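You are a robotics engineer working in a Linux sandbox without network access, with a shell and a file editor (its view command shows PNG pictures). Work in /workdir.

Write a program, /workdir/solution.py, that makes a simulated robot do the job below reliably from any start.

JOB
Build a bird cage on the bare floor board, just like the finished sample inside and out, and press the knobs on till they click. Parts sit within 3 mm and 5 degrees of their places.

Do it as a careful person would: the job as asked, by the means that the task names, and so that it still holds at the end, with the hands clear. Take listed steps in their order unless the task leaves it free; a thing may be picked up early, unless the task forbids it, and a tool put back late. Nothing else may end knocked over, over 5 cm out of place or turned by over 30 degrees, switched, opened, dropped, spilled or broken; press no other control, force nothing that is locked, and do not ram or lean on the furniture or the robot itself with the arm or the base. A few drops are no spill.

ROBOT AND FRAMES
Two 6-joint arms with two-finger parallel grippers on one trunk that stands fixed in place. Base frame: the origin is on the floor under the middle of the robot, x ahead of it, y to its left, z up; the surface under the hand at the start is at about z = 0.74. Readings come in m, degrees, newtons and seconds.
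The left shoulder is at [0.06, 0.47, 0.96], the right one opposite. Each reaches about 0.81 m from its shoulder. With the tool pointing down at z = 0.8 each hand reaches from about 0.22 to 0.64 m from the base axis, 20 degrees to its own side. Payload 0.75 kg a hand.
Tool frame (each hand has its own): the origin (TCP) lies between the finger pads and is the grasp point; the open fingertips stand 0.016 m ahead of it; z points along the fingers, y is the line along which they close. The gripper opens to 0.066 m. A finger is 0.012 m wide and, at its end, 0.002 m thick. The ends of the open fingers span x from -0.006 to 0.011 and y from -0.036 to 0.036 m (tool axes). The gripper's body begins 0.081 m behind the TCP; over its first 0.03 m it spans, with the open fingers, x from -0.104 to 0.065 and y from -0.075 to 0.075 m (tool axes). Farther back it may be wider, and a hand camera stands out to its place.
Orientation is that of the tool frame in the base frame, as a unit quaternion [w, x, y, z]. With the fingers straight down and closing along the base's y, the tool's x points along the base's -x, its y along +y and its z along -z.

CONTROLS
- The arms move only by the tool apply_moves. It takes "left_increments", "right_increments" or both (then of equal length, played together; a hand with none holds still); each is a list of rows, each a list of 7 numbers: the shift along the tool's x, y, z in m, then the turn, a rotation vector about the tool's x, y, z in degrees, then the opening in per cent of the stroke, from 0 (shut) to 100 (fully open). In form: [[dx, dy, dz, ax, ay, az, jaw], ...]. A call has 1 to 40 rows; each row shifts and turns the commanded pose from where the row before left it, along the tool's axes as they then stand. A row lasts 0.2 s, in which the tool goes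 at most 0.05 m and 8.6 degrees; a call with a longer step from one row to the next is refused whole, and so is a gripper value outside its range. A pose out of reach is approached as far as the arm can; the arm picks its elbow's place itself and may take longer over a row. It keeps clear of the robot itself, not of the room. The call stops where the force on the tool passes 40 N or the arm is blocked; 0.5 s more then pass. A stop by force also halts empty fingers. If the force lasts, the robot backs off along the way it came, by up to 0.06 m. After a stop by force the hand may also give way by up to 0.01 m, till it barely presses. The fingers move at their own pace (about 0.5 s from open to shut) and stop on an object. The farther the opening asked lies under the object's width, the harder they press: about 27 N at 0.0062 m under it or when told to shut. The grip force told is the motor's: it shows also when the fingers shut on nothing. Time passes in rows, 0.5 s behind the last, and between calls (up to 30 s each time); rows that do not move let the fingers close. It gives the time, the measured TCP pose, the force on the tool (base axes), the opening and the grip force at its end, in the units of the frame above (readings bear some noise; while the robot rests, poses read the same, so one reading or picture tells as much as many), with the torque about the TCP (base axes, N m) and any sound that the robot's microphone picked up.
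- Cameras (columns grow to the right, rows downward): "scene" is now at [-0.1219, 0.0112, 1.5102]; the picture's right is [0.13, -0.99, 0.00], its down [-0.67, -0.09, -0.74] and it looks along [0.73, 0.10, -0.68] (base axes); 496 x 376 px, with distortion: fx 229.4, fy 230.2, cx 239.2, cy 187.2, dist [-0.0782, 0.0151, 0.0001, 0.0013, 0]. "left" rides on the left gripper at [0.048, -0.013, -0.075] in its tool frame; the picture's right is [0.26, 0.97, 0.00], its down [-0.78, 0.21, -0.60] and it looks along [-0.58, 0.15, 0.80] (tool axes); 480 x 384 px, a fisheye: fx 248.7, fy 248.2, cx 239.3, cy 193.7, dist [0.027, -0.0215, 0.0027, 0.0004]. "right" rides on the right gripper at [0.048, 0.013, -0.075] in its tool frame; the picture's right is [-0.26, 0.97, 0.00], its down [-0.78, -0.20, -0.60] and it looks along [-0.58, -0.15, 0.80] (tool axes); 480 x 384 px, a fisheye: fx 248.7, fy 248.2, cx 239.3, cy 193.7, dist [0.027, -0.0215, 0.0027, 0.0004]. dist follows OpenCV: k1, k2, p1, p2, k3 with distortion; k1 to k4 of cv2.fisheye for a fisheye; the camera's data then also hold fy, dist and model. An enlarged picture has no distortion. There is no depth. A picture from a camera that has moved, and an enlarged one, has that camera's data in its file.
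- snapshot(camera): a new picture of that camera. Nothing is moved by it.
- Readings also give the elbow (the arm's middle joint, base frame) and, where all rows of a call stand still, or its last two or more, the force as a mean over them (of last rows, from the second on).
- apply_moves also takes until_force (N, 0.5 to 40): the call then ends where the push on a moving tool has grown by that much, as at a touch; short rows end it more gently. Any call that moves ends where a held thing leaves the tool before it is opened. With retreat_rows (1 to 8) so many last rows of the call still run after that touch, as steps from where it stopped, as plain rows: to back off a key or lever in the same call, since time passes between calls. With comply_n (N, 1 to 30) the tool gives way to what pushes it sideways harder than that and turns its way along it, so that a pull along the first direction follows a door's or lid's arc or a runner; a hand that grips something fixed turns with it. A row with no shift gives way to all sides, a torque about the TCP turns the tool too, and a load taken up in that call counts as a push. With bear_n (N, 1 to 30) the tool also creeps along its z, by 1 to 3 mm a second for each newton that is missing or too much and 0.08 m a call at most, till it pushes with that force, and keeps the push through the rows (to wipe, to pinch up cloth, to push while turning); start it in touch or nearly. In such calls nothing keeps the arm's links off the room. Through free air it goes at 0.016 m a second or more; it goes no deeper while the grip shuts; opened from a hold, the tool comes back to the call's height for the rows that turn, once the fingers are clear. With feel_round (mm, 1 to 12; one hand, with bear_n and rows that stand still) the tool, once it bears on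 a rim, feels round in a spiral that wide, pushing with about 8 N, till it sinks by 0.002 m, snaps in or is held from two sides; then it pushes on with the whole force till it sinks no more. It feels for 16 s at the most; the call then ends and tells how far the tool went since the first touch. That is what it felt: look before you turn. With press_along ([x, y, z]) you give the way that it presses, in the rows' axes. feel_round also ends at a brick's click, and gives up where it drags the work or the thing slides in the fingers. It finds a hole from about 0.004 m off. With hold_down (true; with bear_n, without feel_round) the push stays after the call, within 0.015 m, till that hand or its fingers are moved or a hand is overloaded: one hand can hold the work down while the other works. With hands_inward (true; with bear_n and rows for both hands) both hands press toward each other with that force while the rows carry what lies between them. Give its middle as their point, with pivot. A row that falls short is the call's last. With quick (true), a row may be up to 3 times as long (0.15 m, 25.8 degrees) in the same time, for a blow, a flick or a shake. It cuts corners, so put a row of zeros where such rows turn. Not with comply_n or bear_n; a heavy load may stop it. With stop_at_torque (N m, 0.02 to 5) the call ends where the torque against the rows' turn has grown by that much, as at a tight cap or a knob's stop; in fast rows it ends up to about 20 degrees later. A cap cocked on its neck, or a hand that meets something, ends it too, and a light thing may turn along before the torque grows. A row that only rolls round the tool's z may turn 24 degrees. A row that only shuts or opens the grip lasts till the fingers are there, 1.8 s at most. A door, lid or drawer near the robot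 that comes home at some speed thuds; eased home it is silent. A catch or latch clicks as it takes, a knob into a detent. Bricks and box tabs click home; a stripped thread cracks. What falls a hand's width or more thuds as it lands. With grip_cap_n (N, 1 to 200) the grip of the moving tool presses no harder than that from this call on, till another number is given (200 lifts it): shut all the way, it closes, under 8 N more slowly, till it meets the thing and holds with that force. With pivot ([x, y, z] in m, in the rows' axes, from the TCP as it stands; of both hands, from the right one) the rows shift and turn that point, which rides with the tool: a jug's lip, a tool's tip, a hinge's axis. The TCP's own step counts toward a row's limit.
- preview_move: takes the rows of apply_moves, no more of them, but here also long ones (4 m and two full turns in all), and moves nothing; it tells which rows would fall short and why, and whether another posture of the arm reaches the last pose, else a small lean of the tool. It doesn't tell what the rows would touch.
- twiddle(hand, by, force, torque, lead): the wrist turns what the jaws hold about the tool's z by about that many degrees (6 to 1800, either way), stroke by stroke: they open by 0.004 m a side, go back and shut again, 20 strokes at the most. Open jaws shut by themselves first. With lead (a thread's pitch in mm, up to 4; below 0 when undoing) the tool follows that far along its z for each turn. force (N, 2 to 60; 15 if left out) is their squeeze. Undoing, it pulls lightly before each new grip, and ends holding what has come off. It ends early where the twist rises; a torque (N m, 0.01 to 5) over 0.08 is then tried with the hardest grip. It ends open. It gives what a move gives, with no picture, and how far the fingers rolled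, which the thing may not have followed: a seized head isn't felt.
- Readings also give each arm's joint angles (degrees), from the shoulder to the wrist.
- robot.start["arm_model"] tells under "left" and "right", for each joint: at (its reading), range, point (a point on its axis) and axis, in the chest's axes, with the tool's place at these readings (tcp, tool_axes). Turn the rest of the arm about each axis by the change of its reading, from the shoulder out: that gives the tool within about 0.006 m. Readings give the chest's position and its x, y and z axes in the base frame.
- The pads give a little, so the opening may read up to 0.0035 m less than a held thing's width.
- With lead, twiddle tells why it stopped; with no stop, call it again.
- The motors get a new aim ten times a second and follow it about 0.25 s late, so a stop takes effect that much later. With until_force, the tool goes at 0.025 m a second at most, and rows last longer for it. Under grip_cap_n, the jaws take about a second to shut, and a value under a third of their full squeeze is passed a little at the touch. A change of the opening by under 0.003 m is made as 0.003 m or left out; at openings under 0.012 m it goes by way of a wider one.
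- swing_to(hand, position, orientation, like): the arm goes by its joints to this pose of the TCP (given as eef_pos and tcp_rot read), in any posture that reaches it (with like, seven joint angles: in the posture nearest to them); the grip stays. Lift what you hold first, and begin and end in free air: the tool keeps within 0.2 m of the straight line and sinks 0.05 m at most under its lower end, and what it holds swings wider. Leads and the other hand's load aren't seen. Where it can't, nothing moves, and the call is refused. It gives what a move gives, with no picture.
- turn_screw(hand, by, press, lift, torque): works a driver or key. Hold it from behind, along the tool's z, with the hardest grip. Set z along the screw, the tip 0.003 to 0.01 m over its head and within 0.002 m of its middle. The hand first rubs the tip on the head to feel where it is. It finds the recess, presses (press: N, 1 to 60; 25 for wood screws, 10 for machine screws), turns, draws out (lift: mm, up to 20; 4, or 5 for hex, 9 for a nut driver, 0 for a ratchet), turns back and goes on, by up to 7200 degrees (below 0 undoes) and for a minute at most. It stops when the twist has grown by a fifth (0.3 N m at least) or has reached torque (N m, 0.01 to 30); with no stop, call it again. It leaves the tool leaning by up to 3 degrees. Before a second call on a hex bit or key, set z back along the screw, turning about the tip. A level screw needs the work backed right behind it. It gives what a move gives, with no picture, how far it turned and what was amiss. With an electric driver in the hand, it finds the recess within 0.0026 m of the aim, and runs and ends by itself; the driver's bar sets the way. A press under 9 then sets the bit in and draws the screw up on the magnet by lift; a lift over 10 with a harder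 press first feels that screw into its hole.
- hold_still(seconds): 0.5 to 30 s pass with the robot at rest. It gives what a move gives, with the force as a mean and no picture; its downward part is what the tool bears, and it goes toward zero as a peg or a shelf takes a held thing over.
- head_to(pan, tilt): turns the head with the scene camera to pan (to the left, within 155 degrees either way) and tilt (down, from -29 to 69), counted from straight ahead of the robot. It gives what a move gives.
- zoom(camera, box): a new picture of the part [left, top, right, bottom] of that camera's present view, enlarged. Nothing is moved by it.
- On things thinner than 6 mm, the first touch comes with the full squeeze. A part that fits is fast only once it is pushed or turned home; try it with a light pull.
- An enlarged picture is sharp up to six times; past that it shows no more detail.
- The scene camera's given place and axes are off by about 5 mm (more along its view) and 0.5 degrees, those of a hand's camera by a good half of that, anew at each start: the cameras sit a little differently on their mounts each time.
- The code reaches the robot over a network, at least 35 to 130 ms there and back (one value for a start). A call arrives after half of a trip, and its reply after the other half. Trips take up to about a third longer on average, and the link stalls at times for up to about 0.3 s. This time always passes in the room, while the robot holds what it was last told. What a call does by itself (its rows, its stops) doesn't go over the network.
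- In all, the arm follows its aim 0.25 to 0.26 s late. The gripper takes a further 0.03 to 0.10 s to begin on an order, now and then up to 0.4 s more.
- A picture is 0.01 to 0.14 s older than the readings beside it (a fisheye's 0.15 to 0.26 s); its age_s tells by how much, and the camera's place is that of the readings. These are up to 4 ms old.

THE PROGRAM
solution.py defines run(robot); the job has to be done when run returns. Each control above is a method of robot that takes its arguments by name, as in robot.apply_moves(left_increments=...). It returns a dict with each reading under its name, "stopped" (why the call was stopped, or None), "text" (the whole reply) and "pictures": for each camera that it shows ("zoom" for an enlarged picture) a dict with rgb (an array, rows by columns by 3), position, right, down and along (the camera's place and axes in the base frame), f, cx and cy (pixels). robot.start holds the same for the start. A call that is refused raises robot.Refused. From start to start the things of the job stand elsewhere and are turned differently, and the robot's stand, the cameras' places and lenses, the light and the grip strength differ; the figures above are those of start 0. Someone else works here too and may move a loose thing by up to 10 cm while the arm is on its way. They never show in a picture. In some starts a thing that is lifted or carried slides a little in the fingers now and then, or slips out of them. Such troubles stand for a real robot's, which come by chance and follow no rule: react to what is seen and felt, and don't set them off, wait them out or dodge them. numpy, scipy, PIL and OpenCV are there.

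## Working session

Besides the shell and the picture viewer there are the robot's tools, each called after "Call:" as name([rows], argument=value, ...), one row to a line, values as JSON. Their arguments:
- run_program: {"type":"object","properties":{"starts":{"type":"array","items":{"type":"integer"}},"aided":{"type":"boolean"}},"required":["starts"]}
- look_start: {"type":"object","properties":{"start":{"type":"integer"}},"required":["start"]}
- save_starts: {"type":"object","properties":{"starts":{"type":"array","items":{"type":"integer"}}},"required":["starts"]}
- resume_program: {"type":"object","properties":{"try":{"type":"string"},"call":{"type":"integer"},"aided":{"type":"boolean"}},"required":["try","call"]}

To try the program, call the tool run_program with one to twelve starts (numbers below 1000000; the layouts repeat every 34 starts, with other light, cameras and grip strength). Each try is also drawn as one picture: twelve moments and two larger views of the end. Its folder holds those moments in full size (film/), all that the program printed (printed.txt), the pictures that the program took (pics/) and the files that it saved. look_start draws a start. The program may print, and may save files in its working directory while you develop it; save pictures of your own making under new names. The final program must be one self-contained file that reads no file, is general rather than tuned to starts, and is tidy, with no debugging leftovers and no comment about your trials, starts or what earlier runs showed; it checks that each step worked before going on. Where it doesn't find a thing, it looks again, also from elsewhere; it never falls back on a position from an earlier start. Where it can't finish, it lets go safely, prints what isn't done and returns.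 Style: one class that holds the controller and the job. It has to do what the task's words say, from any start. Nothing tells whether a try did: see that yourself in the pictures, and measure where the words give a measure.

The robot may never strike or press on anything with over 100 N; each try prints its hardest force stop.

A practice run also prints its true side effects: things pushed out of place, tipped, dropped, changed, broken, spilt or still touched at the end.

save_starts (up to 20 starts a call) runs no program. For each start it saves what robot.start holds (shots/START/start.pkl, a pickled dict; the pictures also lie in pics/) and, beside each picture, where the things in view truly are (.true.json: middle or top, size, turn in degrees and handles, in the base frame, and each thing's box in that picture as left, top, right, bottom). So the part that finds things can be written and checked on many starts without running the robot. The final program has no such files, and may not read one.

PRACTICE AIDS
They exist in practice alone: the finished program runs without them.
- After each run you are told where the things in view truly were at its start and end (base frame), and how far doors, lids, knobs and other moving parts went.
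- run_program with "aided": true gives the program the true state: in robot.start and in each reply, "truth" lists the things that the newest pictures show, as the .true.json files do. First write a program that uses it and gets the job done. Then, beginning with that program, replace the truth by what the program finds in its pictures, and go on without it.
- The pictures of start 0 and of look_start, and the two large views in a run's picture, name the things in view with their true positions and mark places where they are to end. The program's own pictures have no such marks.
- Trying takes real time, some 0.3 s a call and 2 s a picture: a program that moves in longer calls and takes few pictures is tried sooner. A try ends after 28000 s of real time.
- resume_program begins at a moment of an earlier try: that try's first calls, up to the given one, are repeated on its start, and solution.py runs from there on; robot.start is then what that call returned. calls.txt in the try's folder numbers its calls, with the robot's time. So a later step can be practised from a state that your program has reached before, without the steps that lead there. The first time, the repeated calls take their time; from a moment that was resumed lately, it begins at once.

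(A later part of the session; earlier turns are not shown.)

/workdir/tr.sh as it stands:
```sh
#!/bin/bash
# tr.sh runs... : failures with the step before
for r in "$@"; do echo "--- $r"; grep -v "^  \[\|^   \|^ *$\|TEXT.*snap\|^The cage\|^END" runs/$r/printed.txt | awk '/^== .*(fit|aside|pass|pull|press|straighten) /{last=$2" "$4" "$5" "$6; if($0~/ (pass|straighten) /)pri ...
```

Call:
run_program(starts=[131,132,133,134,135,138,145,146,148,149,152,153])

```text
start 131: the program ran to its end; ended at 2505 s after 2447 calls; force stops 0; side effects: none; picture: runs/028_start131/film.png
truly, at the start (base frame, m): cage floor board middle [0.579, 0.041, 0.75], turned 91.0 degrees; cage post middle [0.435, -0.259, 0.84], turned -89.0 degrees; cage post middle [0.436, -0.309, 0.84], turned -89.0 degrees; cage post middle [0.437, -0.359, 0.84], turned -89.0 degrees; cage post middle [0.438, -0.409, 0.84], turned -89.0 degrees; short cage wall middle [0.494, 0.27, 0.822], turned -84.0 degrees; short cage wall middle [0.563, 0.277, 0.822], turned -84.0 degrees; cage door wall middle [0.633, 0.285, 0.822], turned -84.0 degrees; long cage wall middle [0.703, 0.293, 0.822], turned -84.0 degrees; bird perch middle [0.434, -0.209, 0.788], turned -89.0 degrees; seed cup middle [0.532, -0.129, 0.756], turned -106.0 degrees; cage roof middle [0.705, -0.318, 0.76], turned -78.0 degrees; corner knob middle [0.437, 0.166, 0.75], turned -169.0 degrees; corner knob middle [0.396, 0.28, 0.75], turned -128.0 degrees; corner knob middle [0.403, -0.019, 0.75], turned 168.0 degrees; corner knob middle [0.362, -0.393, 0.75], turned 4.0 degrees
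truly, at the end (base frame, m): cage floor board middle [0.427, -0.013, 0.75], turned 93.0 degrees; cage post middle [0.344, 0.098, 0.841], turned 93.0 degrees; cage post middle [0.355, -0.126, 0.841], turned -90.0 degrees; cage post middle [0.48, 0.097, 0.84], turned 90.0 degrees; cage post middle [0.506, -0.25, 0.75], turned 118.0 degrees; short cage wall middle [0.416, 0.011, 0.78], turned 2.0 degrees; short cage wall middle [0.424, -0.126, 0.835], turned -180.0 degrees; cage door wall middle [0.568, -0.021, 0.757], turned -87.0 degrees; long cage wall middle [0.395, 0.293, 0.763], turned -45.0 degrees; bird perch middle [0.422, -0.089, 0.785], turned -88.0 degrees; seed cup middle [0.416, 0.037, 0.762], turned -90.0 degrees; cage roof middle [0.705, -0.318, 0.76], turned -78.0 degrees; corner knob middle [0.548, 0.193, 0.75], turned 78.0 degrees; corner knob middle [0.391, 0.284, 0.75], turned 141.0 degrees; corner knob middle [0.541, -0.341, 0.75], turned 159.0 degrees; corner knob middle [0.362, -0.393, 0.75], turned 4.0 degrees
rth 0.00 at [477.38  99.75 841.11] 92 0.0s
  [651@2437] best_of scene post 4/postR n=67 worth 29.22 at [477.4   99.73 841.12] 92 2.6s
   leans [16.44 -0.93  1.6   0.66 -0.    0.    0.84  0.61]
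== @2437 t=2478 pass long wall 4/wallR left cost 10.8 tilt 15 to [ 411.41  -52.92 1123.62]
  [652@2441] match scene+left ok long wall 4/wallR:0.80/774 all 0.80 strain 2.2 moved [ 0.75  0.25 -0.61] [ 0.09 -0.32  0.11] 0.1s
   jaws @2444 0 -> 0.0
the fingers missed the long wall 4 of the wall rack
Not done: a long wall isn't in its place; a roof isn't in its place; a knob isn't in its place; a knob isn't in its place; a knob isn't in its place; a knob isn't in its place
END 9 clicked 0 fails 13 cpu 639

start 132: the program ran to its end; ended at 1200 s after 816 calls; force stops 0; side effects: none; picture: runs/028_start132/film.png
truly, at the start (base frame, m): cage floor board middle [0.534, -0.012, 0.75], turned 162.0 degrees; cage post middle [0.416, -0.244, 0.84], turned -88.0 degrees; cage post middle [0.418, -0.294, 0.84], turned -88.0 degrees; cage post middle [0.419, -0.344, 0.84], turned -88.0 degrees; cage post middle [0.421, -0.394, 0.84], turned -88.0 degrees; short cage wall middle [0.428, 0.227, 0.822], turned -69.0 degrees; short cage wall middle [0.493, 0.251, 0.822], turned -69.0 degrees; cage door wall middle [0.559, 0.276, 0.822], turned -69.0 degrees; long cage wall middle [0.624, 0.301, 0.822], turned -69.0 degrees; bird perch middle [0.415, -0.194, 0.788], turned -88.0 degrees; seed cup middle [0.319, -0.202, 0.756], turned 59.0 degrees; cage roof middle [0.652, -0.403, 0.76], turned 79.0 degrees; corner knob middle [0.334, 0.075, 0.75], turned 125.0 degrees; corner knob middle [0.348, 0.146, 0.75], turned 145.0 degrees; corner knob middle [0.353, -0.369, 0.75], turned 79.0 degrees; corner knob middle [0.346, -0.074, 0.75], turned -142.0 degrees
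truly, at the end (base frame, m): cage floor board middle [0.452, 0.006, 0.75], turned 150.0 degrees; cage post middle [0.575, 0.004, 0.84], turned 60.0 degrees; cage post middle [0.387, 0.111, 0.84], turned -120.0 degrees; cage post middle [0.32, -0.007, 0.84], turned -30.0 degrees; cage post middle [0.508, -0.114, 0.84], turned -30.0 degrees; short cage wall middle [0.354, 0.052, 0.834], turned -120.0 degrees; short cage wall middle [0.542, -0.055, 0.834], turned 60.0 degrees; cage door wall middle [0.481, 0.058, 0.834], turned -30.0 degrees; long cage wall middle [0.414, -0.06, 0.834], turned -29.0 degrees; bird perch middle [0.486, -0.024, 0.788], turned -30.0 degrees; seed cup middle [0.403, 0.025, 0.762], turned 117.0 degrees; cage roof middle [0.448, -0.001, 0.931], turned 150.0 degrees; corner knob middle [0.575, 0.004, 0.932], turned 141.0 degrees; corner knob middle [0.387, 0.111, 0.932], turned 64.0 degrees; corner knob middle [0.508, -0.113, 0.932], turned -79.0 degrees; corner knob middle [0.32, -0.007, 0.932], turned 156.0 degrees
 [225@794] match scene+left+right ok knob 4:0.33/241 board:0.70/27 perch 1/postR:0.85/92 all 0.57 strain 3.3 moved [-0.15 -0.14 -0.03] [-0.51  0.16  0.7 ] 0.5s
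   plug off -8.8 [0.21 0.47 7.13] [-0.19 -0.13  0.16] tool [-0.19 -0.41 -1.89]
  [226@800] match scene+left+right ok knob 4:0.68/317 board:0.69/36 perch 1/postR:0.82/99 all 0.62 strain 5.1 moved [0.23 0.12 1.9 ] [ 0.19 -0.1  -0.08] 0.6s
== @803 press knob 4
  [227@808] match scene+right ok knob 4:0.95/150 board:0.76/69 perch 1/postR:0.66/143 all 0.71 strain 2.8 moved [ 0.06 -0.05 -0.07] [-0.1   0.1   0.03] 0.5s
  TEXT 812 heard: snap
   press 22 [-0.05 -0.34 -0.61] [1.9, 0.9, 18.3]
The cage is built.
END 15 clicked 4 fails 0 cpu 169

start 133: the program ran to its end; ended at 1087 s after 763 calls; force stops 0; side effects: none; picture: runs/028_start133/film.png
truly, at the start (base frame, m): cage floor board middle [0.468, 0.105, 0.75], turned -76.0 degrees; cage post middle [0.366, -0.176, 0.84], turned -84.0 degrees; cage post middle [0.371, -0.226, 0.84], turned -84.0 degrees; cage post middle [0.377, -0.276, 0.84], turned -84.0 degrees; cage post middle [0.382, -0.325, 0.84], turned -84.0 degrees; short cage wall middle [0.366, 0.417, 0.822], turned -87.0 degrees; short cage wall middle [0.435, 0.42, 0.822], turned -87.0 degrees; cage door wall middle [0.505, 0.424, 0.822], turned -87.0 degrees; long cage wall middle [0.575, 0.428, 0.822], turned -87.0 degrees; bird perch middle [0.36, -0.127, 0.788], turned -84.0 degrees; seed cup middle [0.289, 0.358, 0.756], turned 90.0 degrees; cage roof middle [0.6, -0.202, 0.76], turned 92.0 degrees; corner knob middle [0.391, 0.299, 0.75], turned 34.0 degrees; corner knob middle [0.274, -0.091, 0.75], turned 96.0 degrees; corner knob middle [0.263, -0.189, 0.75], turned -173.0 degrees; corner knob middle [0.284, -0.322, 0.75], turned -21.0 degrees
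truly, at the end (base frame, m): cage floor board middle [0.374, 0.041, 0.75], turned -18.0 degrees; cage post middle [0.295, 0.148, 0.84], turned 72.0 degrees; cage post middle [0.501, 0.081, 0.84], turned 72.0 degrees; cage post middle [0.253, 0.018, 0.84], turned -18.0 degrees; cage post middle [0.459, -0.048, 0.84], turned -18.0 degrees; short cage wall middle [0.479, 0.017, 0.834], turned 72.0 degrees; short cage wall middle [0.274, 0.083, 0.834], turned -108.0 degrees; cage door wall middle [0.356, -0.015, 0.834], turned -18.0 degrees; long cage wall middle [0.398, 0.114, 0.834], turned -18.0 degrees; bird perch middle [0.334, 0.064, 0.788], turned -18.0 degrees; seed cup middle [0.426, 0.033, 0.762], turned -29.0 degrees; cage roof middle [0.376, 0.05, 0.931], turned 162.0 degrees; corner knob middle [0.5, 0.081, 0.932], turned 76.0 degrees; corner knob middle [0.253, 0.018, 0.932], turned 150.0 degrees; corner knob middle [0.459, -0.048, 0.932], turned -76.0 degrees; corner knob middle [0.295, 0.148, 0.932], turned -155.0 degrees
 [276@741] match left+right ok knob 2:0.64/237 board:0.00/0 perch 1/postR:0.00/0 all 0.60 strain 3.2 moved [ 0.5  -0.36 -0.25] [-0.15 -0.37 -0.02] 0.4s
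   plug off -6.4 [-0.39  0.42  9.47] [ 0.15 -0.43  0.07] tool [-0.31  0.62  0.4 ]
  [277@747] match scene+left+right ok knob 2:0.68/291 board:0.84/128 perch 1/postR:0.80/41 all 0.68 strain 5.2 moved [-0.25 -0.42  2.13] [-0.2   0.23 -0.09] 0.7s
== @750 press knob 2
  [278@755] match scene+right ok knob 2:0.94/141 board:0.92/276 perch 1/postR:0.73/159 all 0.86 strain 4.8 moved [-0.03 -0.03  0.04] [-0.16  0.09  0.  ] 0.6s
  TEXT 759 heard: snap
   press 22 [ 0.77  1.5  -0.44] [2.1, 3.8, 20.5]
The cage is built.
END 15 clicked 4 fails 0 cpu 199

start 134: the program ran to its end; ended at 1185 s after 800 calls; force stops 0; side effects: none; picture: runs/028_start134/film.png
truly, at the start (base frame, m): cage floor board middle [0.49, -0.024, 0.75], turned -91.0 degrees; cage post middle [0.389, -0.276, 0.84], turned -96.0 degrees; cage post middle [0.384, -0.326, 0.84], turned -96.0 degrees; cage post middle [0.378, -0.376, 0.84], turned -96.0 degrees; cage post middle [0.373, -0.425, 0.84], turned -96.0 degrees; short cage wall middle [0.4, 0.318, 0.822], turned -76.0 degrees; short cage wall middle [0.468, 0.335, 0.822], turned -76.0 degrees; cage door wall middle [0.536, 0.352, 0.822], turned -76.0 degrees; long cage wall middle [0.603, 0.369, 0.822], turned -76.0 degrees; bird perch middle [0.394, -0.226, 0.788], turned -96.0 degrees; seed cup middle [0.34, -0.104, 0.756], turned -83.0 degrees; cage roof middle [0.597, -0.46, 0.76], turned 84.0 degrees; corner knob middle [0.35, -0.005, 0.75], turned 116.0 degrees; corner knob middle [0.478, 0.14, 0.75], turned 22.0 degrees; corner knob middle [0.383, 0.155, 0.75], turned -64.0 degrees; corner knob middle [0.634, 0.155, 0.75], turned 3.0 degrees
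truly, at the end (base frame, m): cage floor board middle [0.372, -0.028, 0.75], turned -91.0 degrees; cage post middle [0.45, 0.079, 0.84], turned 89.0 degrees; cage post middle [0.311, -0.135, 0.84], turned -91.0 degrees; cage post middle [0.447, -0.136, 0.841], turned -91.0 degrees; cage post middle [0.315, 0.081, 0.84], turned -92.0 degrees; short cage wall middle [0.383, 0.08, 0.834], turned -1.0 degrees; short cage wall middle [0.379, -0.136, 0.834], turned -1.0 degrees; cage door wall middle [0.313, -0.027, 0.834], turned -91.0 degrees; long cage wall middle [0.449, -0.028, 0.834], turned -91.0 degrees; bird perch middle [0.381, 0.017, 0.788], turned -91.0 degrees; seed cup middle [0.38, -0.079, 0.762], turned -116.0 degrees; cage roof middle [0.381, -0.028, 0.931], turned 89.0 degrees; corner knob middle [0.311, -0.135, 0.932], turned -172.0 degrees; corner knob middle [0.315, 0.081, 0.932], turned 124.0 degrees; corner knob middle [0.45, 0.079, 0.932], turned 34.0 degrees; corner knob middle [0.447, -0.136, 0.932], turned 176.0 degrees
 [186@778] match left+right ok knob 4:0.73/212 board:0.79/11 perch 1/postR:0.56/146 all 0.57 strain 2.7 moved [ 0.07  0.11 -0.18] [-0.64 -0.43  0.01] 0.4s
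   plug off -6.5 [ 0.14 -1.49  9.35] [-0.33 -0.6   0.12] tool [-0.86 -0.72  0.28]
  [187@784] match scene+left+right ok knob 4:0.91/253 board:0.87/27 perch 1/postR:0.68/152 all 0.63 strain 4.7 moved [ 0.23 -0.1   2.07] [-0.19 -0.05 -0.06] 0.6s
== @787 press knob 4
  [188@792] match scene+right ok knob 4:0.98/138 board:0.84/85 perch 1/postR:0.76/26 all 0.74 strain 2.7 moved [-0.16  0.05  0.02] [0.01 0.22 0.02] 0.4s
  TEXT 796 heard: snap
   press 22 [ 0.67  1.2  -0.35] [-3.3, -2.4, 17.9]
The cage is built.
END 15 clicked 4 fails 0 cpu 151

start 135: the program ran to its end; ended at 716 s after 549 calls; force stops 0; side effects: none; picture: runs/028_start135/film.png
truly, at the start (base frame, m): cage floor board middle [0.464, 0.059, 0.75], turned -101.0 degrees; cage post middle [0.303, -0.214, 0.84], turned -96.0 degrees; cage post middle [0.298, -0.264, 0.84], turned -96.0 degrees; cage post middle [0.292, -0.313, 0.84], turned -96.0 degrees; cage post middle [0.287, -0.363, 0.84], turned -96.0 degrees; short cage wall middle [0.393, 0.333, 0.822], turned -85.0 degrees; short cage wall middle [0.463, 0.339, 0.822], turned -85.0 degrees; cage door wall middle [0.533, 0.346, 0.822], turned -85.0 degrees; long cage wall middle [0.603, 0.352, 0.822], turned -85.0 degrees; bird perch middle [0.308, -0.164, 0.788], turned -96.0 degrees; seed cup middle [0.416, -0.139, 0.756], turned 110.0 degrees; cage roof middle [0.548, -0.337, 0.76], turned -8.0 degrees; corner knob middle [0.284, 0.295, 0.75], turned 111.0 degrees; corner knob middle [0.324, 0.372, 0.75], turned 85.0 degrees; corner knob middle [0.267, 0.18, 0.75], turned 158.0 degrees; corner knob middle [0.291, 0.049, 0.75], turned 155.0 degrees
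truly, at the end (base frame, m): cage floor board middle [0.358, 0.031, 0.75], turned 179.0 degrees; cage post middle [0.465, -0.048, 0.84], turned 88.0 degrees; cage post middle [0.248, -0.045, 0.84], turned 179.0 degrees; cage post middle [0.251, 0.091, 0.84], turned -2.0 degrees; cage post middle [0.467, 0.088, 0.84], turned -90.0 degrees; short cage wall middle [0.466, 0.02, 0.834], turned 89.0 degrees; short cage wall middle [0.25, 0.023, 0.834], turned -91.0 degrees; cage door wall middle [0.359, 0.089, 0.834], turned -1.0 degrees; long cage wall middle [0.603, 0.352, 0.822], turned -85.0 degrees; bird perch middle [0.403, 0.021, 0.788], turned -1.0 degrees; seed cup middle [0.306, 0.023, 0.762], turned 137.0 degrees; cage roof middle [0.548, -0.337, 0.76], turned -8.0 degrees; corner knob middle [0.284, 0.295, 0.75], turned 111.0 degrees; corner knob middle [0.324, 0.372, 0.75], turned 85.0 degrees; corner knob middle [0.267, 0.18, 0.75], turned 158.0 degrees; corner knob middle [0.384, 0.488, 0.75], turned 106.0 degrees
^^^^^^^^^^^^^^^^^^^^^^^^^^^^^^^^^^^^^^^^^^^^^^^^^^^^^^^^^^^^^^^^^^^^^^^^^^^^^^^^^^^^^^^^^^^^^^^^^^^^^^^^^^^^^^^^^^^^^^^^^^^^^^^^^^^^^^^^^^^^^^^^^^^^^^^^^^^^^^^^^^^^^^^^^^^^^^^^
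  File "solution.py", line 2426, in note
    ims = [overlay(v, self.scenery(), targets) for v in views]; H = max(i.shape[0] for i in ims)
                                                                    ~~~^^^^^^^^^^^^^^^^^^^^^^^^^
ValueError: max() iterable argument is empty
max() iterable argument is empty
Not done: a long wall isn't in its place; a roof isn't in its place; a knob isn't in its place; a knob isn't in its place; a knob isn't in its place; a knob isn't in its place
END 9 clicked 0 fails 11 cpu 104

start 138: the program ran to its end; ended at 1391 s after 1047 calls; force stops 0; side effects: none; picture: runs/028_start138/film.png
truly, at the start (base frame, m): cage floor board middle [0.561, -0.05, 0.75], turned -90.0 degrees; cage post middle [0.444, -0.325, 0.84], turned -104.0 degrees; cage post middle [0.432, -0.373, 0.84], turned -104.0 degrees; cage post middle [0.419, -0.422, 0.84], turned -104.0 degrees; cage post middle [0.407, -0.47, 0.84], turned -104.0 degrees; short cage wall middle [0.483, 0.218, 0.822], turned -89.0 degrees; short cage wall middle [0.553, 0.219, 0.822], turned -89.0 degrees; cage door wall middle [0.623, 0.219, 0.822], turned -89.0 degrees; long cage wall middle [0.693, 0.22, 0.822], turned -89.0 degrees; bird perch middle [0.457, -0.276, 0.788], turned -104.0 degrees; seed cup middle [0.396, -0.17, 0.756], turned -88.0 degrees; cage roof middle [0.71, -0.288, 0.76], turned 4.0 degrees; corner knob middle [0.558, 0.374, 0.75], turned -33.0 degrees; corner knob middle [0.411, 0.077, 0.75], turned -93.0 degrees; corner knob middle [0.44, 0.006, 0.75], turned 95.0 degrees; corner knob middle [0.571, 0.117, 0.75], turned -44.0 degrees
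truly, at the end (base frame, m): cage floor board middle [0.448, -0.017, 0.75], turned -106.0 degrees; cage post middle [0.421, 0.103, 0.84], turned 74.0 degrees; cage post middle [0.491, -0.143, 0.84], turned -16.0 degrees; cage post middle [0.361, -0.105, 0.84], turned -106.0 degrees; cage post middle [0.552, 0.065, 0.84], turned -106.0 degrees; short cage wall middle [0.426, -0.124, 0.834], turned -16.0 degrees; short cage wall middle [0.487, 0.084, 0.834], turned -16.0 degrees; cage door wall middle [0.391, -0.001, 0.834], turned -106.0 degrees; long cage wall middle [0.522, -0.038, 0.834], turned -106.0 degrees; bird perch middle [0.469, 0.023, 0.788], turned -106.0 degrees; seed cup middle [0.442, -0.07, 0.762], turned -103.0 degrees; cage roof middle [0.456, -0.02, 0.931], turned 74.0 degrees; corner knob middle [0.421, 0.103, 0.932], turned 132.0 degrees; corner knob middle [0.361, -0.105, 0.932], turned 132.0 degrees; corner knob middle [0.552, 0.065, 0.932], turned 72.0 degrees; corner knob middle [0.491, -0.143, 0.932], turned 163.0 degrees
56@1026] match left+right ok knob 1:0.79/201 board:0.89/106 perch 1/postR:0.50/3 all 0.64 strain 5.3 moved [0.06 0.52 0.6 ] [-0.44 -0.65 -0.06] 0.4s
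   plug off -4.3 [ 0.96 -0.77 11.51] [ 0.18 -0.91 -0.1 ] tool [-0.02 -0.55  2.42]
  [257@1032] match scene+left+right ok knob 1:0.91/247 board:0.87/136 perch 1/postR:0.52/113 all 0.64 strain 6.5 moved [-0.25 -0.18  2.33] [-0.29 -0.22  0.1 ] 0.6s
== @1035 press knob 1
  [258@1040] match scene+right ok knob 1:0.96/146 board:0.80/52 perch 1/postR:0.73/52 all 0.81 strain 2.1 moved [ 0.02 -0.18 -0.02] [-0.01  0.11 -0.16] 0.3s
  TEXT 1043 heard: snap
   press 22 [ 0.45  0.75 -0.27] [6.0, 3.9, 17.9]
The cage is built.
END 15 clicked 4 fails 3 cpu 197

start 145: the program ran to its end; ended at 1220 s after 809 calls; force stops 0; side effects: none; picture: runs/028_start145/film.png
truly, at the start (base frame, m): cage floor board middle [0.561, 0.058, 0.75], turned 29.0 degrees; cage post middle [0.405, -0.19, 0.84], turned -88.0 degrees; cage post middle [0.407, -0.239, 0.84], turned -88.0 degrees; cage post middle [0.409, -0.289, 0.84], turned -88.0 degrees; cage post middle [0.411, -0.339, 0.84], turned -88.0 degrees; short cage wall middle [0.494, 0.386, 0.822], turned -96.0 degrees; short cage wall middle [0.564, 0.379, 0.822], turned -96.0 degrees; cage door wall middle [0.633, 0.372, 0.822], turned -96.0 degrees; long cage wall middle [0.703, 0.365, 0.822], turned -96.0 degrees; bird perch middle [0.403, -0.14, 0.788], turned -88.0 degrees; seed cup middle [0.328, -0.197, 0.756], turned -28.0 degrees; cage roof middle [0.637, -0.245, 0.76], turned -31.0 degrees; corner knob middle [0.404, 0.377, 0.75], turned -61.0 degrees; corner knob middle [0.331, 0.155, 0.75], turned -129.0 degrees; corner knob middle [0.334, 0.056, 0.75], turned -49.0 degrees; corner knob middle [0.487, 0.233, 0.75], turned 34.0 degrees
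truly, at the end (base frame, m): cage floor board middle [0.391, 0.076, 0.75], turned 90.0 degrees; cage post middle [0.45, 0.185, 0.84], turned 1.0 degrees; cage post middle [0.314, 0.184, 0.84], turned 90.0 degrees; cage post middle [0.315, -0.032, 0.84], turned 1.0 degrees; cage post middle [0.451, -0.031, 0.841], turned -89.0 degrees; short cage wall middle [0.382, 0.184, 0.834], turned 0.0 degrees; short cage wall middle [0.383, -0.032, 0.834], turned -179.0 degrees; cage door wall middle [0.45, 0.077, 0.834], turned -90.0 degrees; long cage wall middle [0.314, 0.075, 0.834], turned -90.0 degrees; bird perch middle [0.383, 0.032, 0.788], turned 90.0 degrees; seed cup middle [0.381, 0.129, 0.762], turned -52.0 degrees; cage roof middle [0.382, 0.076, 0.931], turned 90.0 degrees; corner knob middle [0.315, -0.032, 0.932], turned -162.0 degrees; corner knob middle [0.314, 0.184, 0.932], turned -175.0 degrees; corner knob middle [0.45, 0.185, 0.932], turned 32.0 degrees; corner knob middle [0.451, -0.031, 0.932], turned 74.0 degrees
787] match scene+left+right ok knob 3:0.82/245 board:0.60/104 perch 1/postR:0.86/54 all 0.77 strain 3.7 moved [0.08 0.03 0.16] [-0.02 -0.07  0.04] 0.6s
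   plug off -8.8 [-0.64 -0.71  7.17] [-0.16  0.05 -0.01] tool [-0.44  0.42 -1.82]
  [183@793] match scene+left+right ok knob 3:0.96/293 board:0.55/98 perch 1/postR:0.67/86 all 0.75 strain 4.0 moved [-0.02 -0.01  1.96] [-0.35  0.02  0.14] 0.7s
== @796 press knob 3
  [184@801] match scene+right ok knob 3:0.98/146 board:0.47/143 perch 1/postR:0.76/98 all 0.71 strain 2.6 moved [ 0.05 -0.03 -0.01] [-0.08  0.08 -0.01] 0.4s
  TEXT 805 heard: snap
   press 22 [ 0.36  0.64 -0.34] [-5.0, -7.7, 12.4]
The cage is built.
END 15 clicked 4 fails 1 cpu 152

start 146: the program ran to its end; ended at 3060 s after 2240 calls; force stops 0; side effects: cage right on the floor; cage knob0 is still touched; picture: runs/028_start146/film.png
truly, at the start (base frame, m): cage floor board middle [0.551, 0.069, 0.75], turned -89.0 degrees; cage post middle [0.45, -0.169, 0.84], turned -87.0 degrees; cage post middle [0.452, -0.219, 0.84], turned -87.0 degrees; cage post middle [0.455, -0.269, 0.84], turned -87.0 degrees; cage post middle [0.458, -0.319, 0.84], turned -87.0 degrees; short cage wall middle [0.489, 0.406, 0.822], turned -75.0 degrees; short cage wall middle [0.557, 0.424, 0.822], turned -75.0 degrees; cage door wall middle [0.625, 0.442, 0.822], turned -75.0 degrees; long cage wall middle [0.692, 0.461, 0.822], turned -75.0 degrees; bird perch middle [0.447, -0.12, 0.788], turned -87.0 degrees; seed cup middle [0.371, -0.249, 0.756], turned 102.0 degrees; cage roof middle [0.681, -0.204, 0.76], turned 15.0 degrees; corner knob middle [0.592, 0.294, 0.75], turned -61.0 degrees; corner knob middle [0.376, -0.169, 0.75], turned -22.0 degrees; corner knob middle [0.384, -0.068, 0.75], turned -72.0 degrees; corner knob middle [0.501, 0.262, 0.75], turned 20.0 degrees
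truly, at the end (base frame, m): cage floor board middle [0.457, 0.044, 0.75], turned -1.0 degrees; cage post middle [0.571, 0.119, 0.841], turned -91.0 degrees; cage post middle [0.344, 0.122, 0.841], turned 89.0 degrees; cage post middle [0.46, -0.067, 0.766], turned 86.0 degrees; cage post middle [0.565, -0.018, 0.84], turned 179.0 degrees; short cage wall middle [0.486, 0.047, 0.781], turned -99.0 degrees; short cage wall middle [0.259, 0.064, 0.036], turned 113.0 degrees; cage door wall middle [0.416, 0.0, 0.776], turned 24.0 degrees; long cage wall middle [0.46, 0.121, 0.834], turned -1.0 degrees; bird perch middle [0.375, 0.047, 0.768], turned -146.0 degrees; seed cup middle [0.509, 0.052, 0.762], turned 175.0 degrees; cage roof middle [0.463, 0.058, 0.931], turned -4.0 degrees; corner knob middle [0.354, 0.121, 0.958], turned 152.0 degrees; corner knob middle [0.376, -0.169, 0.75], turned -22.0 degrees; corner knob middle [0.536, -0.324, 0.75], turned -153.0 degrees; corner knob middle [0.501, 0.262, 0.75], turned 20.0 degrees
strain 1.9 moved [0. 0. 0.] [0. 0. 0.] 0.5s
  [1261@2239] match scene+left+right BAD knob 3:0.14/399 all 0.14 strain 0.8 moved [0. 0. 0.] [0. 0. 0.] 0.1s
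  [1262@2239] match scene+left+right BAD knob 3:0.17/409 board:0.08/105 perch 1/postR:0.21/63 all 0.18 strain 1.8 moved [0. 0. 0.] [0. 0. 0.] 0.5s
  [1263@2239] match scene+left+right BAD knob 3:0.21/242 all 0.20 strain 1.0 moved [0. 0. 0.] [0. 0. 0.] 0.1s
  [1264@2239] match scene+left+right BAD knob 3:0.22/243 board:0.08/106 perch 1/postR:0.18/63 all 0.18 strain 1.8 moved [0. 0. 0.] [0. 0. 0.] 0.5s
   plug off -0.5 [ 0.25 -1.23 15.27] [-0.39 -1.05 -0.33] tool [-0.62 -1.39  6.08]
the knob 3 doesn't go in
END 12 clicked 0 fails 25 cpu 843

start 148: the program ran to its end; ended at 1226 s after 864 calls; force stops 0; side effects: none; picture: runs/028_start148/film.png
truly, at the start (base frame, m): cage floor board middle [0.546, 0.033, 0.75], turned -5.0 degrees; cage post middle [0.399, -0.266, 0.84], turned -82.0 degrees; cage post middle [0.405, -0.316, 0.84], turned -82.0 degrees; cage post middle [0.412, -0.365, 0.84], turned -82.0 degrees; cage post middle [0.418, -0.415, 0.84], turned -82.0 degrees; short cage wall middle [0.491, 0.313, 0.822], turned -81.0 degrees; short cage wall middle [0.56, 0.324, 0.822], turned -81.0 degrees; cage door wall middle [0.629, 0.334, 0.822], turned -81.0 degrees; long cage wall middle [0.698, 0.345, 0.822], turned -81.0 degrees; bird perch middle [0.392, -0.216, 0.788], turned -82.0 degrees; seed cup middle [0.316, -0.415, 0.756], turned -137.0 degrees; cage roof middle [0.66, -0.299, 0.76], turned 2.0 degrees; corner knob middle [0.403, 0.207, 0.75], turned 173.0 degrees; corner knob middle [0.464, 0.188, 0.75], turned -81.0 degrees; corner knob middle [0.351, 0.184, 0.75], turned -93.0 degrees; corner knob middle [0.381, -0.061, 0.75], turned -4.0 degrees
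truly, at the end (base frame, m): cage floor board middle [0.405, 0.015, 0.75], turned 74.0 degrees; cage post middle [0.36, 0.139, 0.841], turned 74.0 degrees; cage post middle [0.491, 0.103, 0.84], turned 75.0 degrees; cage post middle [0.301, -0.069, 0.84], turned -106.0 degrees; cage post middle [0.432, -0.106, 0.84], turned -15.0 degrees; short cage wall middle [0.426, 0.121, 0.834], turned -16.0 degrees; short cage wall middle [0.367, -0.087, 0.834], turned -16.0 degrees; cage door wall middle [0.462, -0.002, 0.834], turned -106.0 degrees; long cage wall middle [0.331, 0.035, 0.834], turned -106.0 degrees; bird perch middle [0.384, -0.026, 0.788], turned -106.0 degrees; seed cup middle [0.41, 0.067, 0.762], turned 12.0 degrees; cage roof middle [0.396, 0.017, 0.931], turned 74.0 degrees; corner knob middle [0.301, -0.069, 0.932], turned 76.0 degrees; corner knob middle [0.36, 0.139, 0.932], turned 79.0 degrees; corner knob middle [0.491, 0.103, 0.932], turned 94.0 degrees; corner knob middle [0.432, -0.105, 0.932], turned -155.0 degrees
0.44] 0.1s
  [196@842] match scene+left+right BAD knob 4:0.23/200 board:0.85/75 perch 1/postR:0.66/50 all 0.67 strain 4.6 moved [0. 0. 0.] [0. 0. 0.] 0.5s
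   plug off -7.9 [-1.18  0.37  8.09] [ 0.27 -0.05 -0.05] tool [ 0.88  0.87 -0.92]
  [197@848] match scene+left+right ok knob 4:0.79/284 board:0.89/86 perch 1/postR:0.87/110 all 0.74 strain 5.1 moved [0.64 0.65 1.72] [-0.13  0.2  -0.04] 0.5s
== @851 press knob 4
  [198@856] match scene+left ok knob 4:0.93/149 board:0.73/237 perch 1/postR:0.77/108 all 0.74 strain 2.7 moved [-0.1  -0.19  0.1 ] [-0.16  0.01  0.01] 0.5s
  TEXT 860 heard: snap
   press 22 [ 1.49 -1.56 -0.26] [0.1, -1.2, 19.6]
The cage is built.
END 15 clicked 4 fails 1 cpu 158

start 149: the program ran to its end; ended at 1201 s after 827 calls; force stops 0; side effects: none; picture: runs/028_start149/film.png
truly, at the start (base frame, m): cage floor board middle [0.476, 0.06, 0.75], turned -92.0 degrees; cage post middle [0.415, -0.184, 0.84], turned -88.0 degrees; cage post middle [0.416, -0.234, 0.84], turned -88.0 degrees; cage post middle [0.418, -0.284, 0.84], turned -88.0 degrees; cage post middle [0.419, -0.334, 0.84], turned -88.0 degrees; short cage wall middle [0.4, 0.427, 0.822], turned -123.0 degrees; short cage wall middle [0.459, 0.388, 0.822], turned -123.0 degrees; cage door wall middle [0.517, 0.35, 0.822], turned -123.0 degrees; long cage wall middle [0.575, 0.311, 0.822], turned -123.0 degrees; bird perch middle [0.413, -0.135, 0.788], turned -88.0 degrees; seed cup middle [0.317, -0.244, 0.756], turned -161.0 degrees; cage roof middle [0.637, -0.332, 0.76], turned 20.0 degrees; corner knob middle [0.631, 0.1, 0.75], turned -143.0 degrees; corner knob middle [0.34, 0.011, 0.75], turned -44.0 degrees; corner knob middle [0.331, 0.123, 0.75], turned -167.0 degrees; corner knob middle [0.335, -0.328, 0.75], turned 6.0 degrees
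truly, at the end (base frame, m): cage floor board middle [0.367, 0.077, 0.75], turned -91.0 degrees; cage post middle [0.445, 0.184, 0.84], turned 0.0 degrees; cage post middle [0.307, -0.031, 0.84], turned 179.0 degrees; cage post middle [0.309, 0.186, 0.84], turned 89.0 degrees; cage post middle [0.443, -0.032, 0.84], turned 0.0 degrees; short cage wall middle [0.375, -0.032, 0.834], turned 0.0 degrees; short cage wall middle [0.377, 0.185, 0.834], turned 179.0 degrees; cage door wall middle [0.308, 0.078, 0.834], turned 89.0 degrees; long cage wall middle [0.444, 0.076, 0.834], turned 89.0 degrees; bird perch middle [0.376, 0.122, 0.788], turned -91.0 degrees; seed cup middle [0.376, 0.026, 0.762], turned -78.0 degrees; cage roof middle [0.376, 0.077, 0.93], turned 89.0 degrees; corner knob middle [0.307, -0.031, 0.932], turned -143.0 degrees; corner knob middle [0.443, -0.032, 0.932], turned -47.0 degrees; corner knob middle [0.445, 0.184, 0.932], turned 56.0 degrees; corner knob middle [0.309, 0.186, 0.932], turned -117.0 degrees
 [183@805] match scene+left+right ok knob 2:0.53/245 board:0.72/44 perch 1/postR:0.76/26 all 0.62 strain 4.1 moved [-0.04  0.42 -0.1 ] [ 2.23 -0.52  0.15] 0.7s
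   plug off -8.2 [-1.38  0.36  7.34] [0.2  2.46 0.57] tool [ 0.53  0.12 -1.33]
  [184@811] match scene+left+right ok knob 2:0.68/277 board:0.58/42 perch 1/postR:0.69/26 all 0.52 strain 4.9 moved [-0.06  0.25  1.79] [-0.09 -0.    0.1 ] 0.6s
== @814 press knob 2
  [185@819] match scene+left ok knob 2:0.97/143 board:0.70/118 perch 1/postR:0.70/68 all 0.70 strain 3.3 moved [-0.11  0.19  0.04] [0.18 0.17 0.04] 0.3s
  TEXT 823 heard: snap
   press 22 [ 1.97 -0.85 -0.51] [-0.5, 0.2, 20.0]
The cage is built.
END 15 clicked 4 fails 0 cpu 161

start 152: the program ran to its end; ended at 1220 s after 840 calls; force stops 0; side effects: none; picture: runs/028_start152/film.png
truly, at the start (base frame, m): cage floor board middle [0.496, 0.026, 0.75], turned 55.0 degrees; cage post middle [0.337, -0.28, 0.84], turned -89.0 degrees; cage post middle [0.337, -0.33, 0.84], turned -89.0 degrees; cage post middle [0.338, -0.38, 0.84], turned -89.0 degrees; cage post middle [0.339, -0.43, 0.84], turned -89.0 degrees; short cage wall middle [0.445, 0.342, 0.822], turned -98.0 degrees; short cage wall middle [0.514, 0.332, 0.822], turned -98.0 degrees; cage door wall middle [0.583, 0.322, 0.822], turned -98.0 degrees; long cage wall middle [0.652, 0.312, 0.822], turned -98.0 degrees; bird perch middle [0.336, -0.23, 0.788], turned -89.0 degrees; seed cup middle [0.424, -0.25, 0.756], turned 101.0 degrees; cage roof middle [0.598, -0.333, 0.76], turned -62.0 degrees; corner knob middle [0.349, 0.216, 0.75], turned 114.0 degrees; corner knob middle [0.288, 0.144, 0.75], turned 88.0 degrees; corner knob middle [0.302, -0.141, 0.75], turned 64.0 degrees; corner knob middle [0.285, 0.075, 0.75], turned -127.0 degrees
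truly, at the end (base frame, m): cage floor board middle [0.391, -0.004, 0.75], turned 75.0 degrees; cage post middle [0.475, 0.086, 0.84], turned 75.0 degrees; cage post middle [0.344, 0.12, 0.841], turned -15.0 degrees; cage post middle [0.289, -0.089, 0.84], turned -104.0 degrees; cage post middle [0.421, -0.123, 0.841], turned -14.0 degrees; short cage wall middle [0.355, -0.106, 0.834], turned 165.0 degrees; short cage wall middle [0.41, 0.103, 0.834], turned -14.0 degrees; cage door wall middle [0.448, -0.018, 0.834], turned -105.0 degrees; long cage wall middle [0.316, 0.015, 0.834], turned -105.0 degrees; bird perch middle [0.37, -0.045, 0.788], turned -105.0 degrees; seed cup middle [0.395, 0.05, 0.762], turned 7.0 degrees; cage roof middle [0.382, -0.001, 0.931], turned -105.0 degrees; corner knob middle [0.344, 0.12, 0.932], turned 17.0 degrees; corner knob middle [0.475, 0.086, 0.932], turned 40.0 degrees; corner knob middle [0.421, -0.122, 0.932], turned -66.0 degrees; corner knob middle [0.289, -0.089, 0.932], turned -169.0 degrees
-0.07  0.05] 0.3s
  [208@820] match left+right ok knob 3:0.58/184 board:0.00/0 perch 1/postR:0.00/0 all 0.64 strain 1.6 moved [ 0.25  0.32 -0.05] [ 0.4  -0.36  0.09] 0.3s
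   plug off -8.0 [0.05 0.36 7.96] [-0.09 -0.36  0.12] tool [-0.51 -0.06 -1.08]
  [209@825] match left+right ok knob 3:0.80/226 board:0.00/0 perch 1/postR:0.00/0 all 0.73 strain 4.8 moved [-0.01 -0.69  1.9 ] [ 0.   -0.02  0.2 ] 0.3s
== @828 press knob 3
  [210@833] match scene+left ok knob 3:0.94/141 board:0.71/247 perch 1/postR:0.63/72 all 0.77 strain 3.0 moved [0.15 0.   0.09] [0.06 0.06 0.24] 0.5s
  TEXT 836 heard: snap
   press 22 [ 0.75 -0.5  -0.39] [0.8, -2.2, 22.1]
The cage is built.
END 15 clicked 4 fails 1 cpu 165

start 153: the program ran to its end; ended at 1191 s after 805 calls; force stops 0; side effects: none; picture: runs/028_start153/film.png
truly, at the start (base frame, m): cage floor board middle [0.537, 0.082, 0.75], turned 176.0 degrees; cage post middle [0.4, -0.205, 0.84], turned -90.0 degrees; cage post middle [0.4, -0.255, 0.84], turned -90.0 degrees; cage post middle [0.4, -0.305, 0.84], turned -90.0 degrees; cage post middle [0.4, -0.355, 0.84], turned -90.0 degrees; short cage wall middle [0.428, 0.45, 0.822], turned -120.0 degrees; short cage wall middle [0.488, 0.415, 0.822], turned -120.0 degrees; cage door wall middle [0.549, 0.381, 0.822], turned -120.0 degrees; long cage wall middle [0.61, 0.346, 0.822], turned -120.0 degrees; bird perch middle [0.4, -0.155, 0.788], turned -90.0 degrees; seed cup middle [0.355, 0.019, 0.756], turned -82.0 degrees; cage roof middle [0.662, -0.323, 0.76], turned 85.0 degrees; corner knob middle [0.336, 0.363, 0.75], turned -28.0 degrees; corner knob middle [0.377, -0.069, 0.75], turned -154.0 degrees; corner knob middle [0.574, -0.055, 0.75], turned 87.0 degrees; corner knob middle [0.329, -0.269, 0.75], turned -65.0 degrees
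truly, at the end (base frame, m): cage floor board middle [0.393, 0.019, 0.75], turned 89.0 degrees; cage post middle [0.317, 0.128, 0.84], turned 89.0 degrees; cage post middle [0.45, -0.09, 0.841], turned -91.0 degrees; cage post middle [0.314, -0.088, 0.84], turned -91.0 degrees; cage post middle [0.453, 0.126, 0.84], turned 90.0 degrees; short cage wall middle [0.382, -0.089, 0.834], turned 179.0 degrees; short cage wall middle [0.385, 0.127, 0.834], turned 179.0 degrees; cage door wall middle [0.452, 0.018, 0.834], turned 89.0 degrees; long cage wall middle [0.316, 0.021, 0.834], turned 89.0 degrees; bird perch middle [0.383, -0.026, 0.788], turned -91.0 degrees; seed cup middle [0.384, 0.071, 0.762], turned 92.0 degrees; cage roof middle [0.383, 0.019, 0.931], turned 89.0 degrees; corner knob middle [0.453, 0.126, 0.932], turned 76.0 degrees; corner knob middle [0.317, 0.129, 0.932], turned 164.0 degrees; corner knob middle [0.45, -0.091, 0.932], turned -31.0 degrees; corner knob middle [0.314, -0.088, 0.932], turned -117.0 degrees
 [215@781] match scene+left+right ok knob 2:0.63/248 board:0.72/43 perch 1/postR:0.66/29 all 0.59 strain 3.8 moved [-0.12  0.09  0.04] [ 0.11  0.37 -0.  ] 0.6s
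   plug off -7.9 [-0.54 -0.49  7.98] [ 0.29 -0.27 -0.1 ] tool [ 0.31  0.36 -1.05]
  [216@787] match scene+left+right ok knob 2:0.81/283 board:0.72/43 perch 1/postR:0.71/32 all 0.62 strain 4.5 moved [0.33 0.07 2.01] [-0.22 -0.09  0.04] 0.7s
== @790 press knob 2
  [217@795] match scene+right ok knob 2:0.95/128 board:0.73/74 perch 1/postR:0.79/96 all 0.76 strain 3.3 moved [-0.11 -0.14  0.02] [-0.13  0.23 -0.16] 0.4s
  TEXT 801 heard: snap
   press 22 [1.03 0.54 0.11] [-1.4, 0.4, 18.8]
The cage is built.
END 15 clicked 4 fails 0 cpu 173
```

```bash
cd /workdir; ./tr.sh 028_start131 028_start135 028_start146 028_start138 028_start145 028_start148 028_start152 | cut -c1-170 | uniq | head -110
```

```text
--- 028_start131
@276 fit post 5/postR => the post 5 isn't where it was
@340 fit short wall => the short wall 1 isn't where it was
    == @404 straighten post 3/postR right 0.1
    == @425 straighten post 3/postR right 0.2
    == @444 straighten post 2/postR left 0.4
    == @462 straighten post 3/postR right 0.1
    == @480 straighten post 2/postR left 0.5
    == @498 straighten post 3/postR right 0.1
@516 fit door wall => the door wall 3 isn't where it was
    == @733 t=959 pass short wall 2/wallR left cost 2.8 tilt 20 to [ 397.36   79.93 1007.26]
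@760 fit short wall => the short wall 2 isn't where it was
    == @890 straighten post 2/postR left 0.5
--- 028_start135
@441 fit short wall => Traceback (most recent call last):
@441 fit short wall =>   File "solution.py", line 2455, in traced
@441 fit short wall =>   File "solution.py", line 2310, in next_step
@441 fit short wall =>   File "solution.py", line 2257, in leaning_post
@441 fit short wall =>   File "solution.py", line 1910, in confirm
@441 fit short wall =>   File "solution.py", line 2432, in match
@441 fit short wall =>   File "solution.py", line 2426, in note
@441 fit short wall => ValueError: max() iterable argument is empty
@441 fit short wall => max() iterable argument is empty
@441 fit short wall => Traceback (most recent call last):
@441 fit short wall =>   File "solution.py", line 2455, in traced
@441 fit short wall =>   File "solution.py", line 2310, in next_step
--- 028_start146
@407 fit short wall => the short wall 2 isn't where it was
@407 fit short wall => == @469 [145] fallen short wall 2/wallR [350.58  58.05 839.43] up [ 0.08 -0.02  1.  ]
    == @475 straighten post 3/postR left 0.8
    == @493 straighten post 3/postR left 0.8
    == @511 straighten post 3/postR left 0.9
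    == @529 straighten post 4/postR right 3.6
    == @547 straighten post 3/postR left 0.8
    == @566 straighten post 4/postR right 4.0
@586 fit short wall => the short wall 2 doesn't go into its grooves
@894 fit door wall => the door wall 3 isn't where it was
@894 fit door wall => == @948 [275] fallen door wall 3/wallR [456.7   -5.79 854.45] up [ 0.   -0.01  1.  ]
@954 fit door wall => the door wall 3 isn't where it was
--- 028_start138
@61 aside knob 3 => the knob 3 has moved
    == @731 t=910 pass long wall 4/wallR left cost 3.4 tilt 50 to [ 381.73  -43.12 1014.57]
@844 fit knob 2 => the knob 2 isn't where it was
@969 knob 4  => the knob 1 can't be brought to its place
@969 knob 4  => == @993 [250] fallen knob 1 [579.12 110.07 751.67] up [-1.    0.03 -0.  ]
--- 028_start145
@756 aside knob 3 => the knob 3 has moved
--- 028_start148
@77 pull board left =>   STOP 86  row 29 (left hand): the held thing left the tool
@349 fit short wall => the short wall 1 has slid in the fingers
--- 028_start152
@789 fit knob 3 => the knob 3 isn't where it was
```

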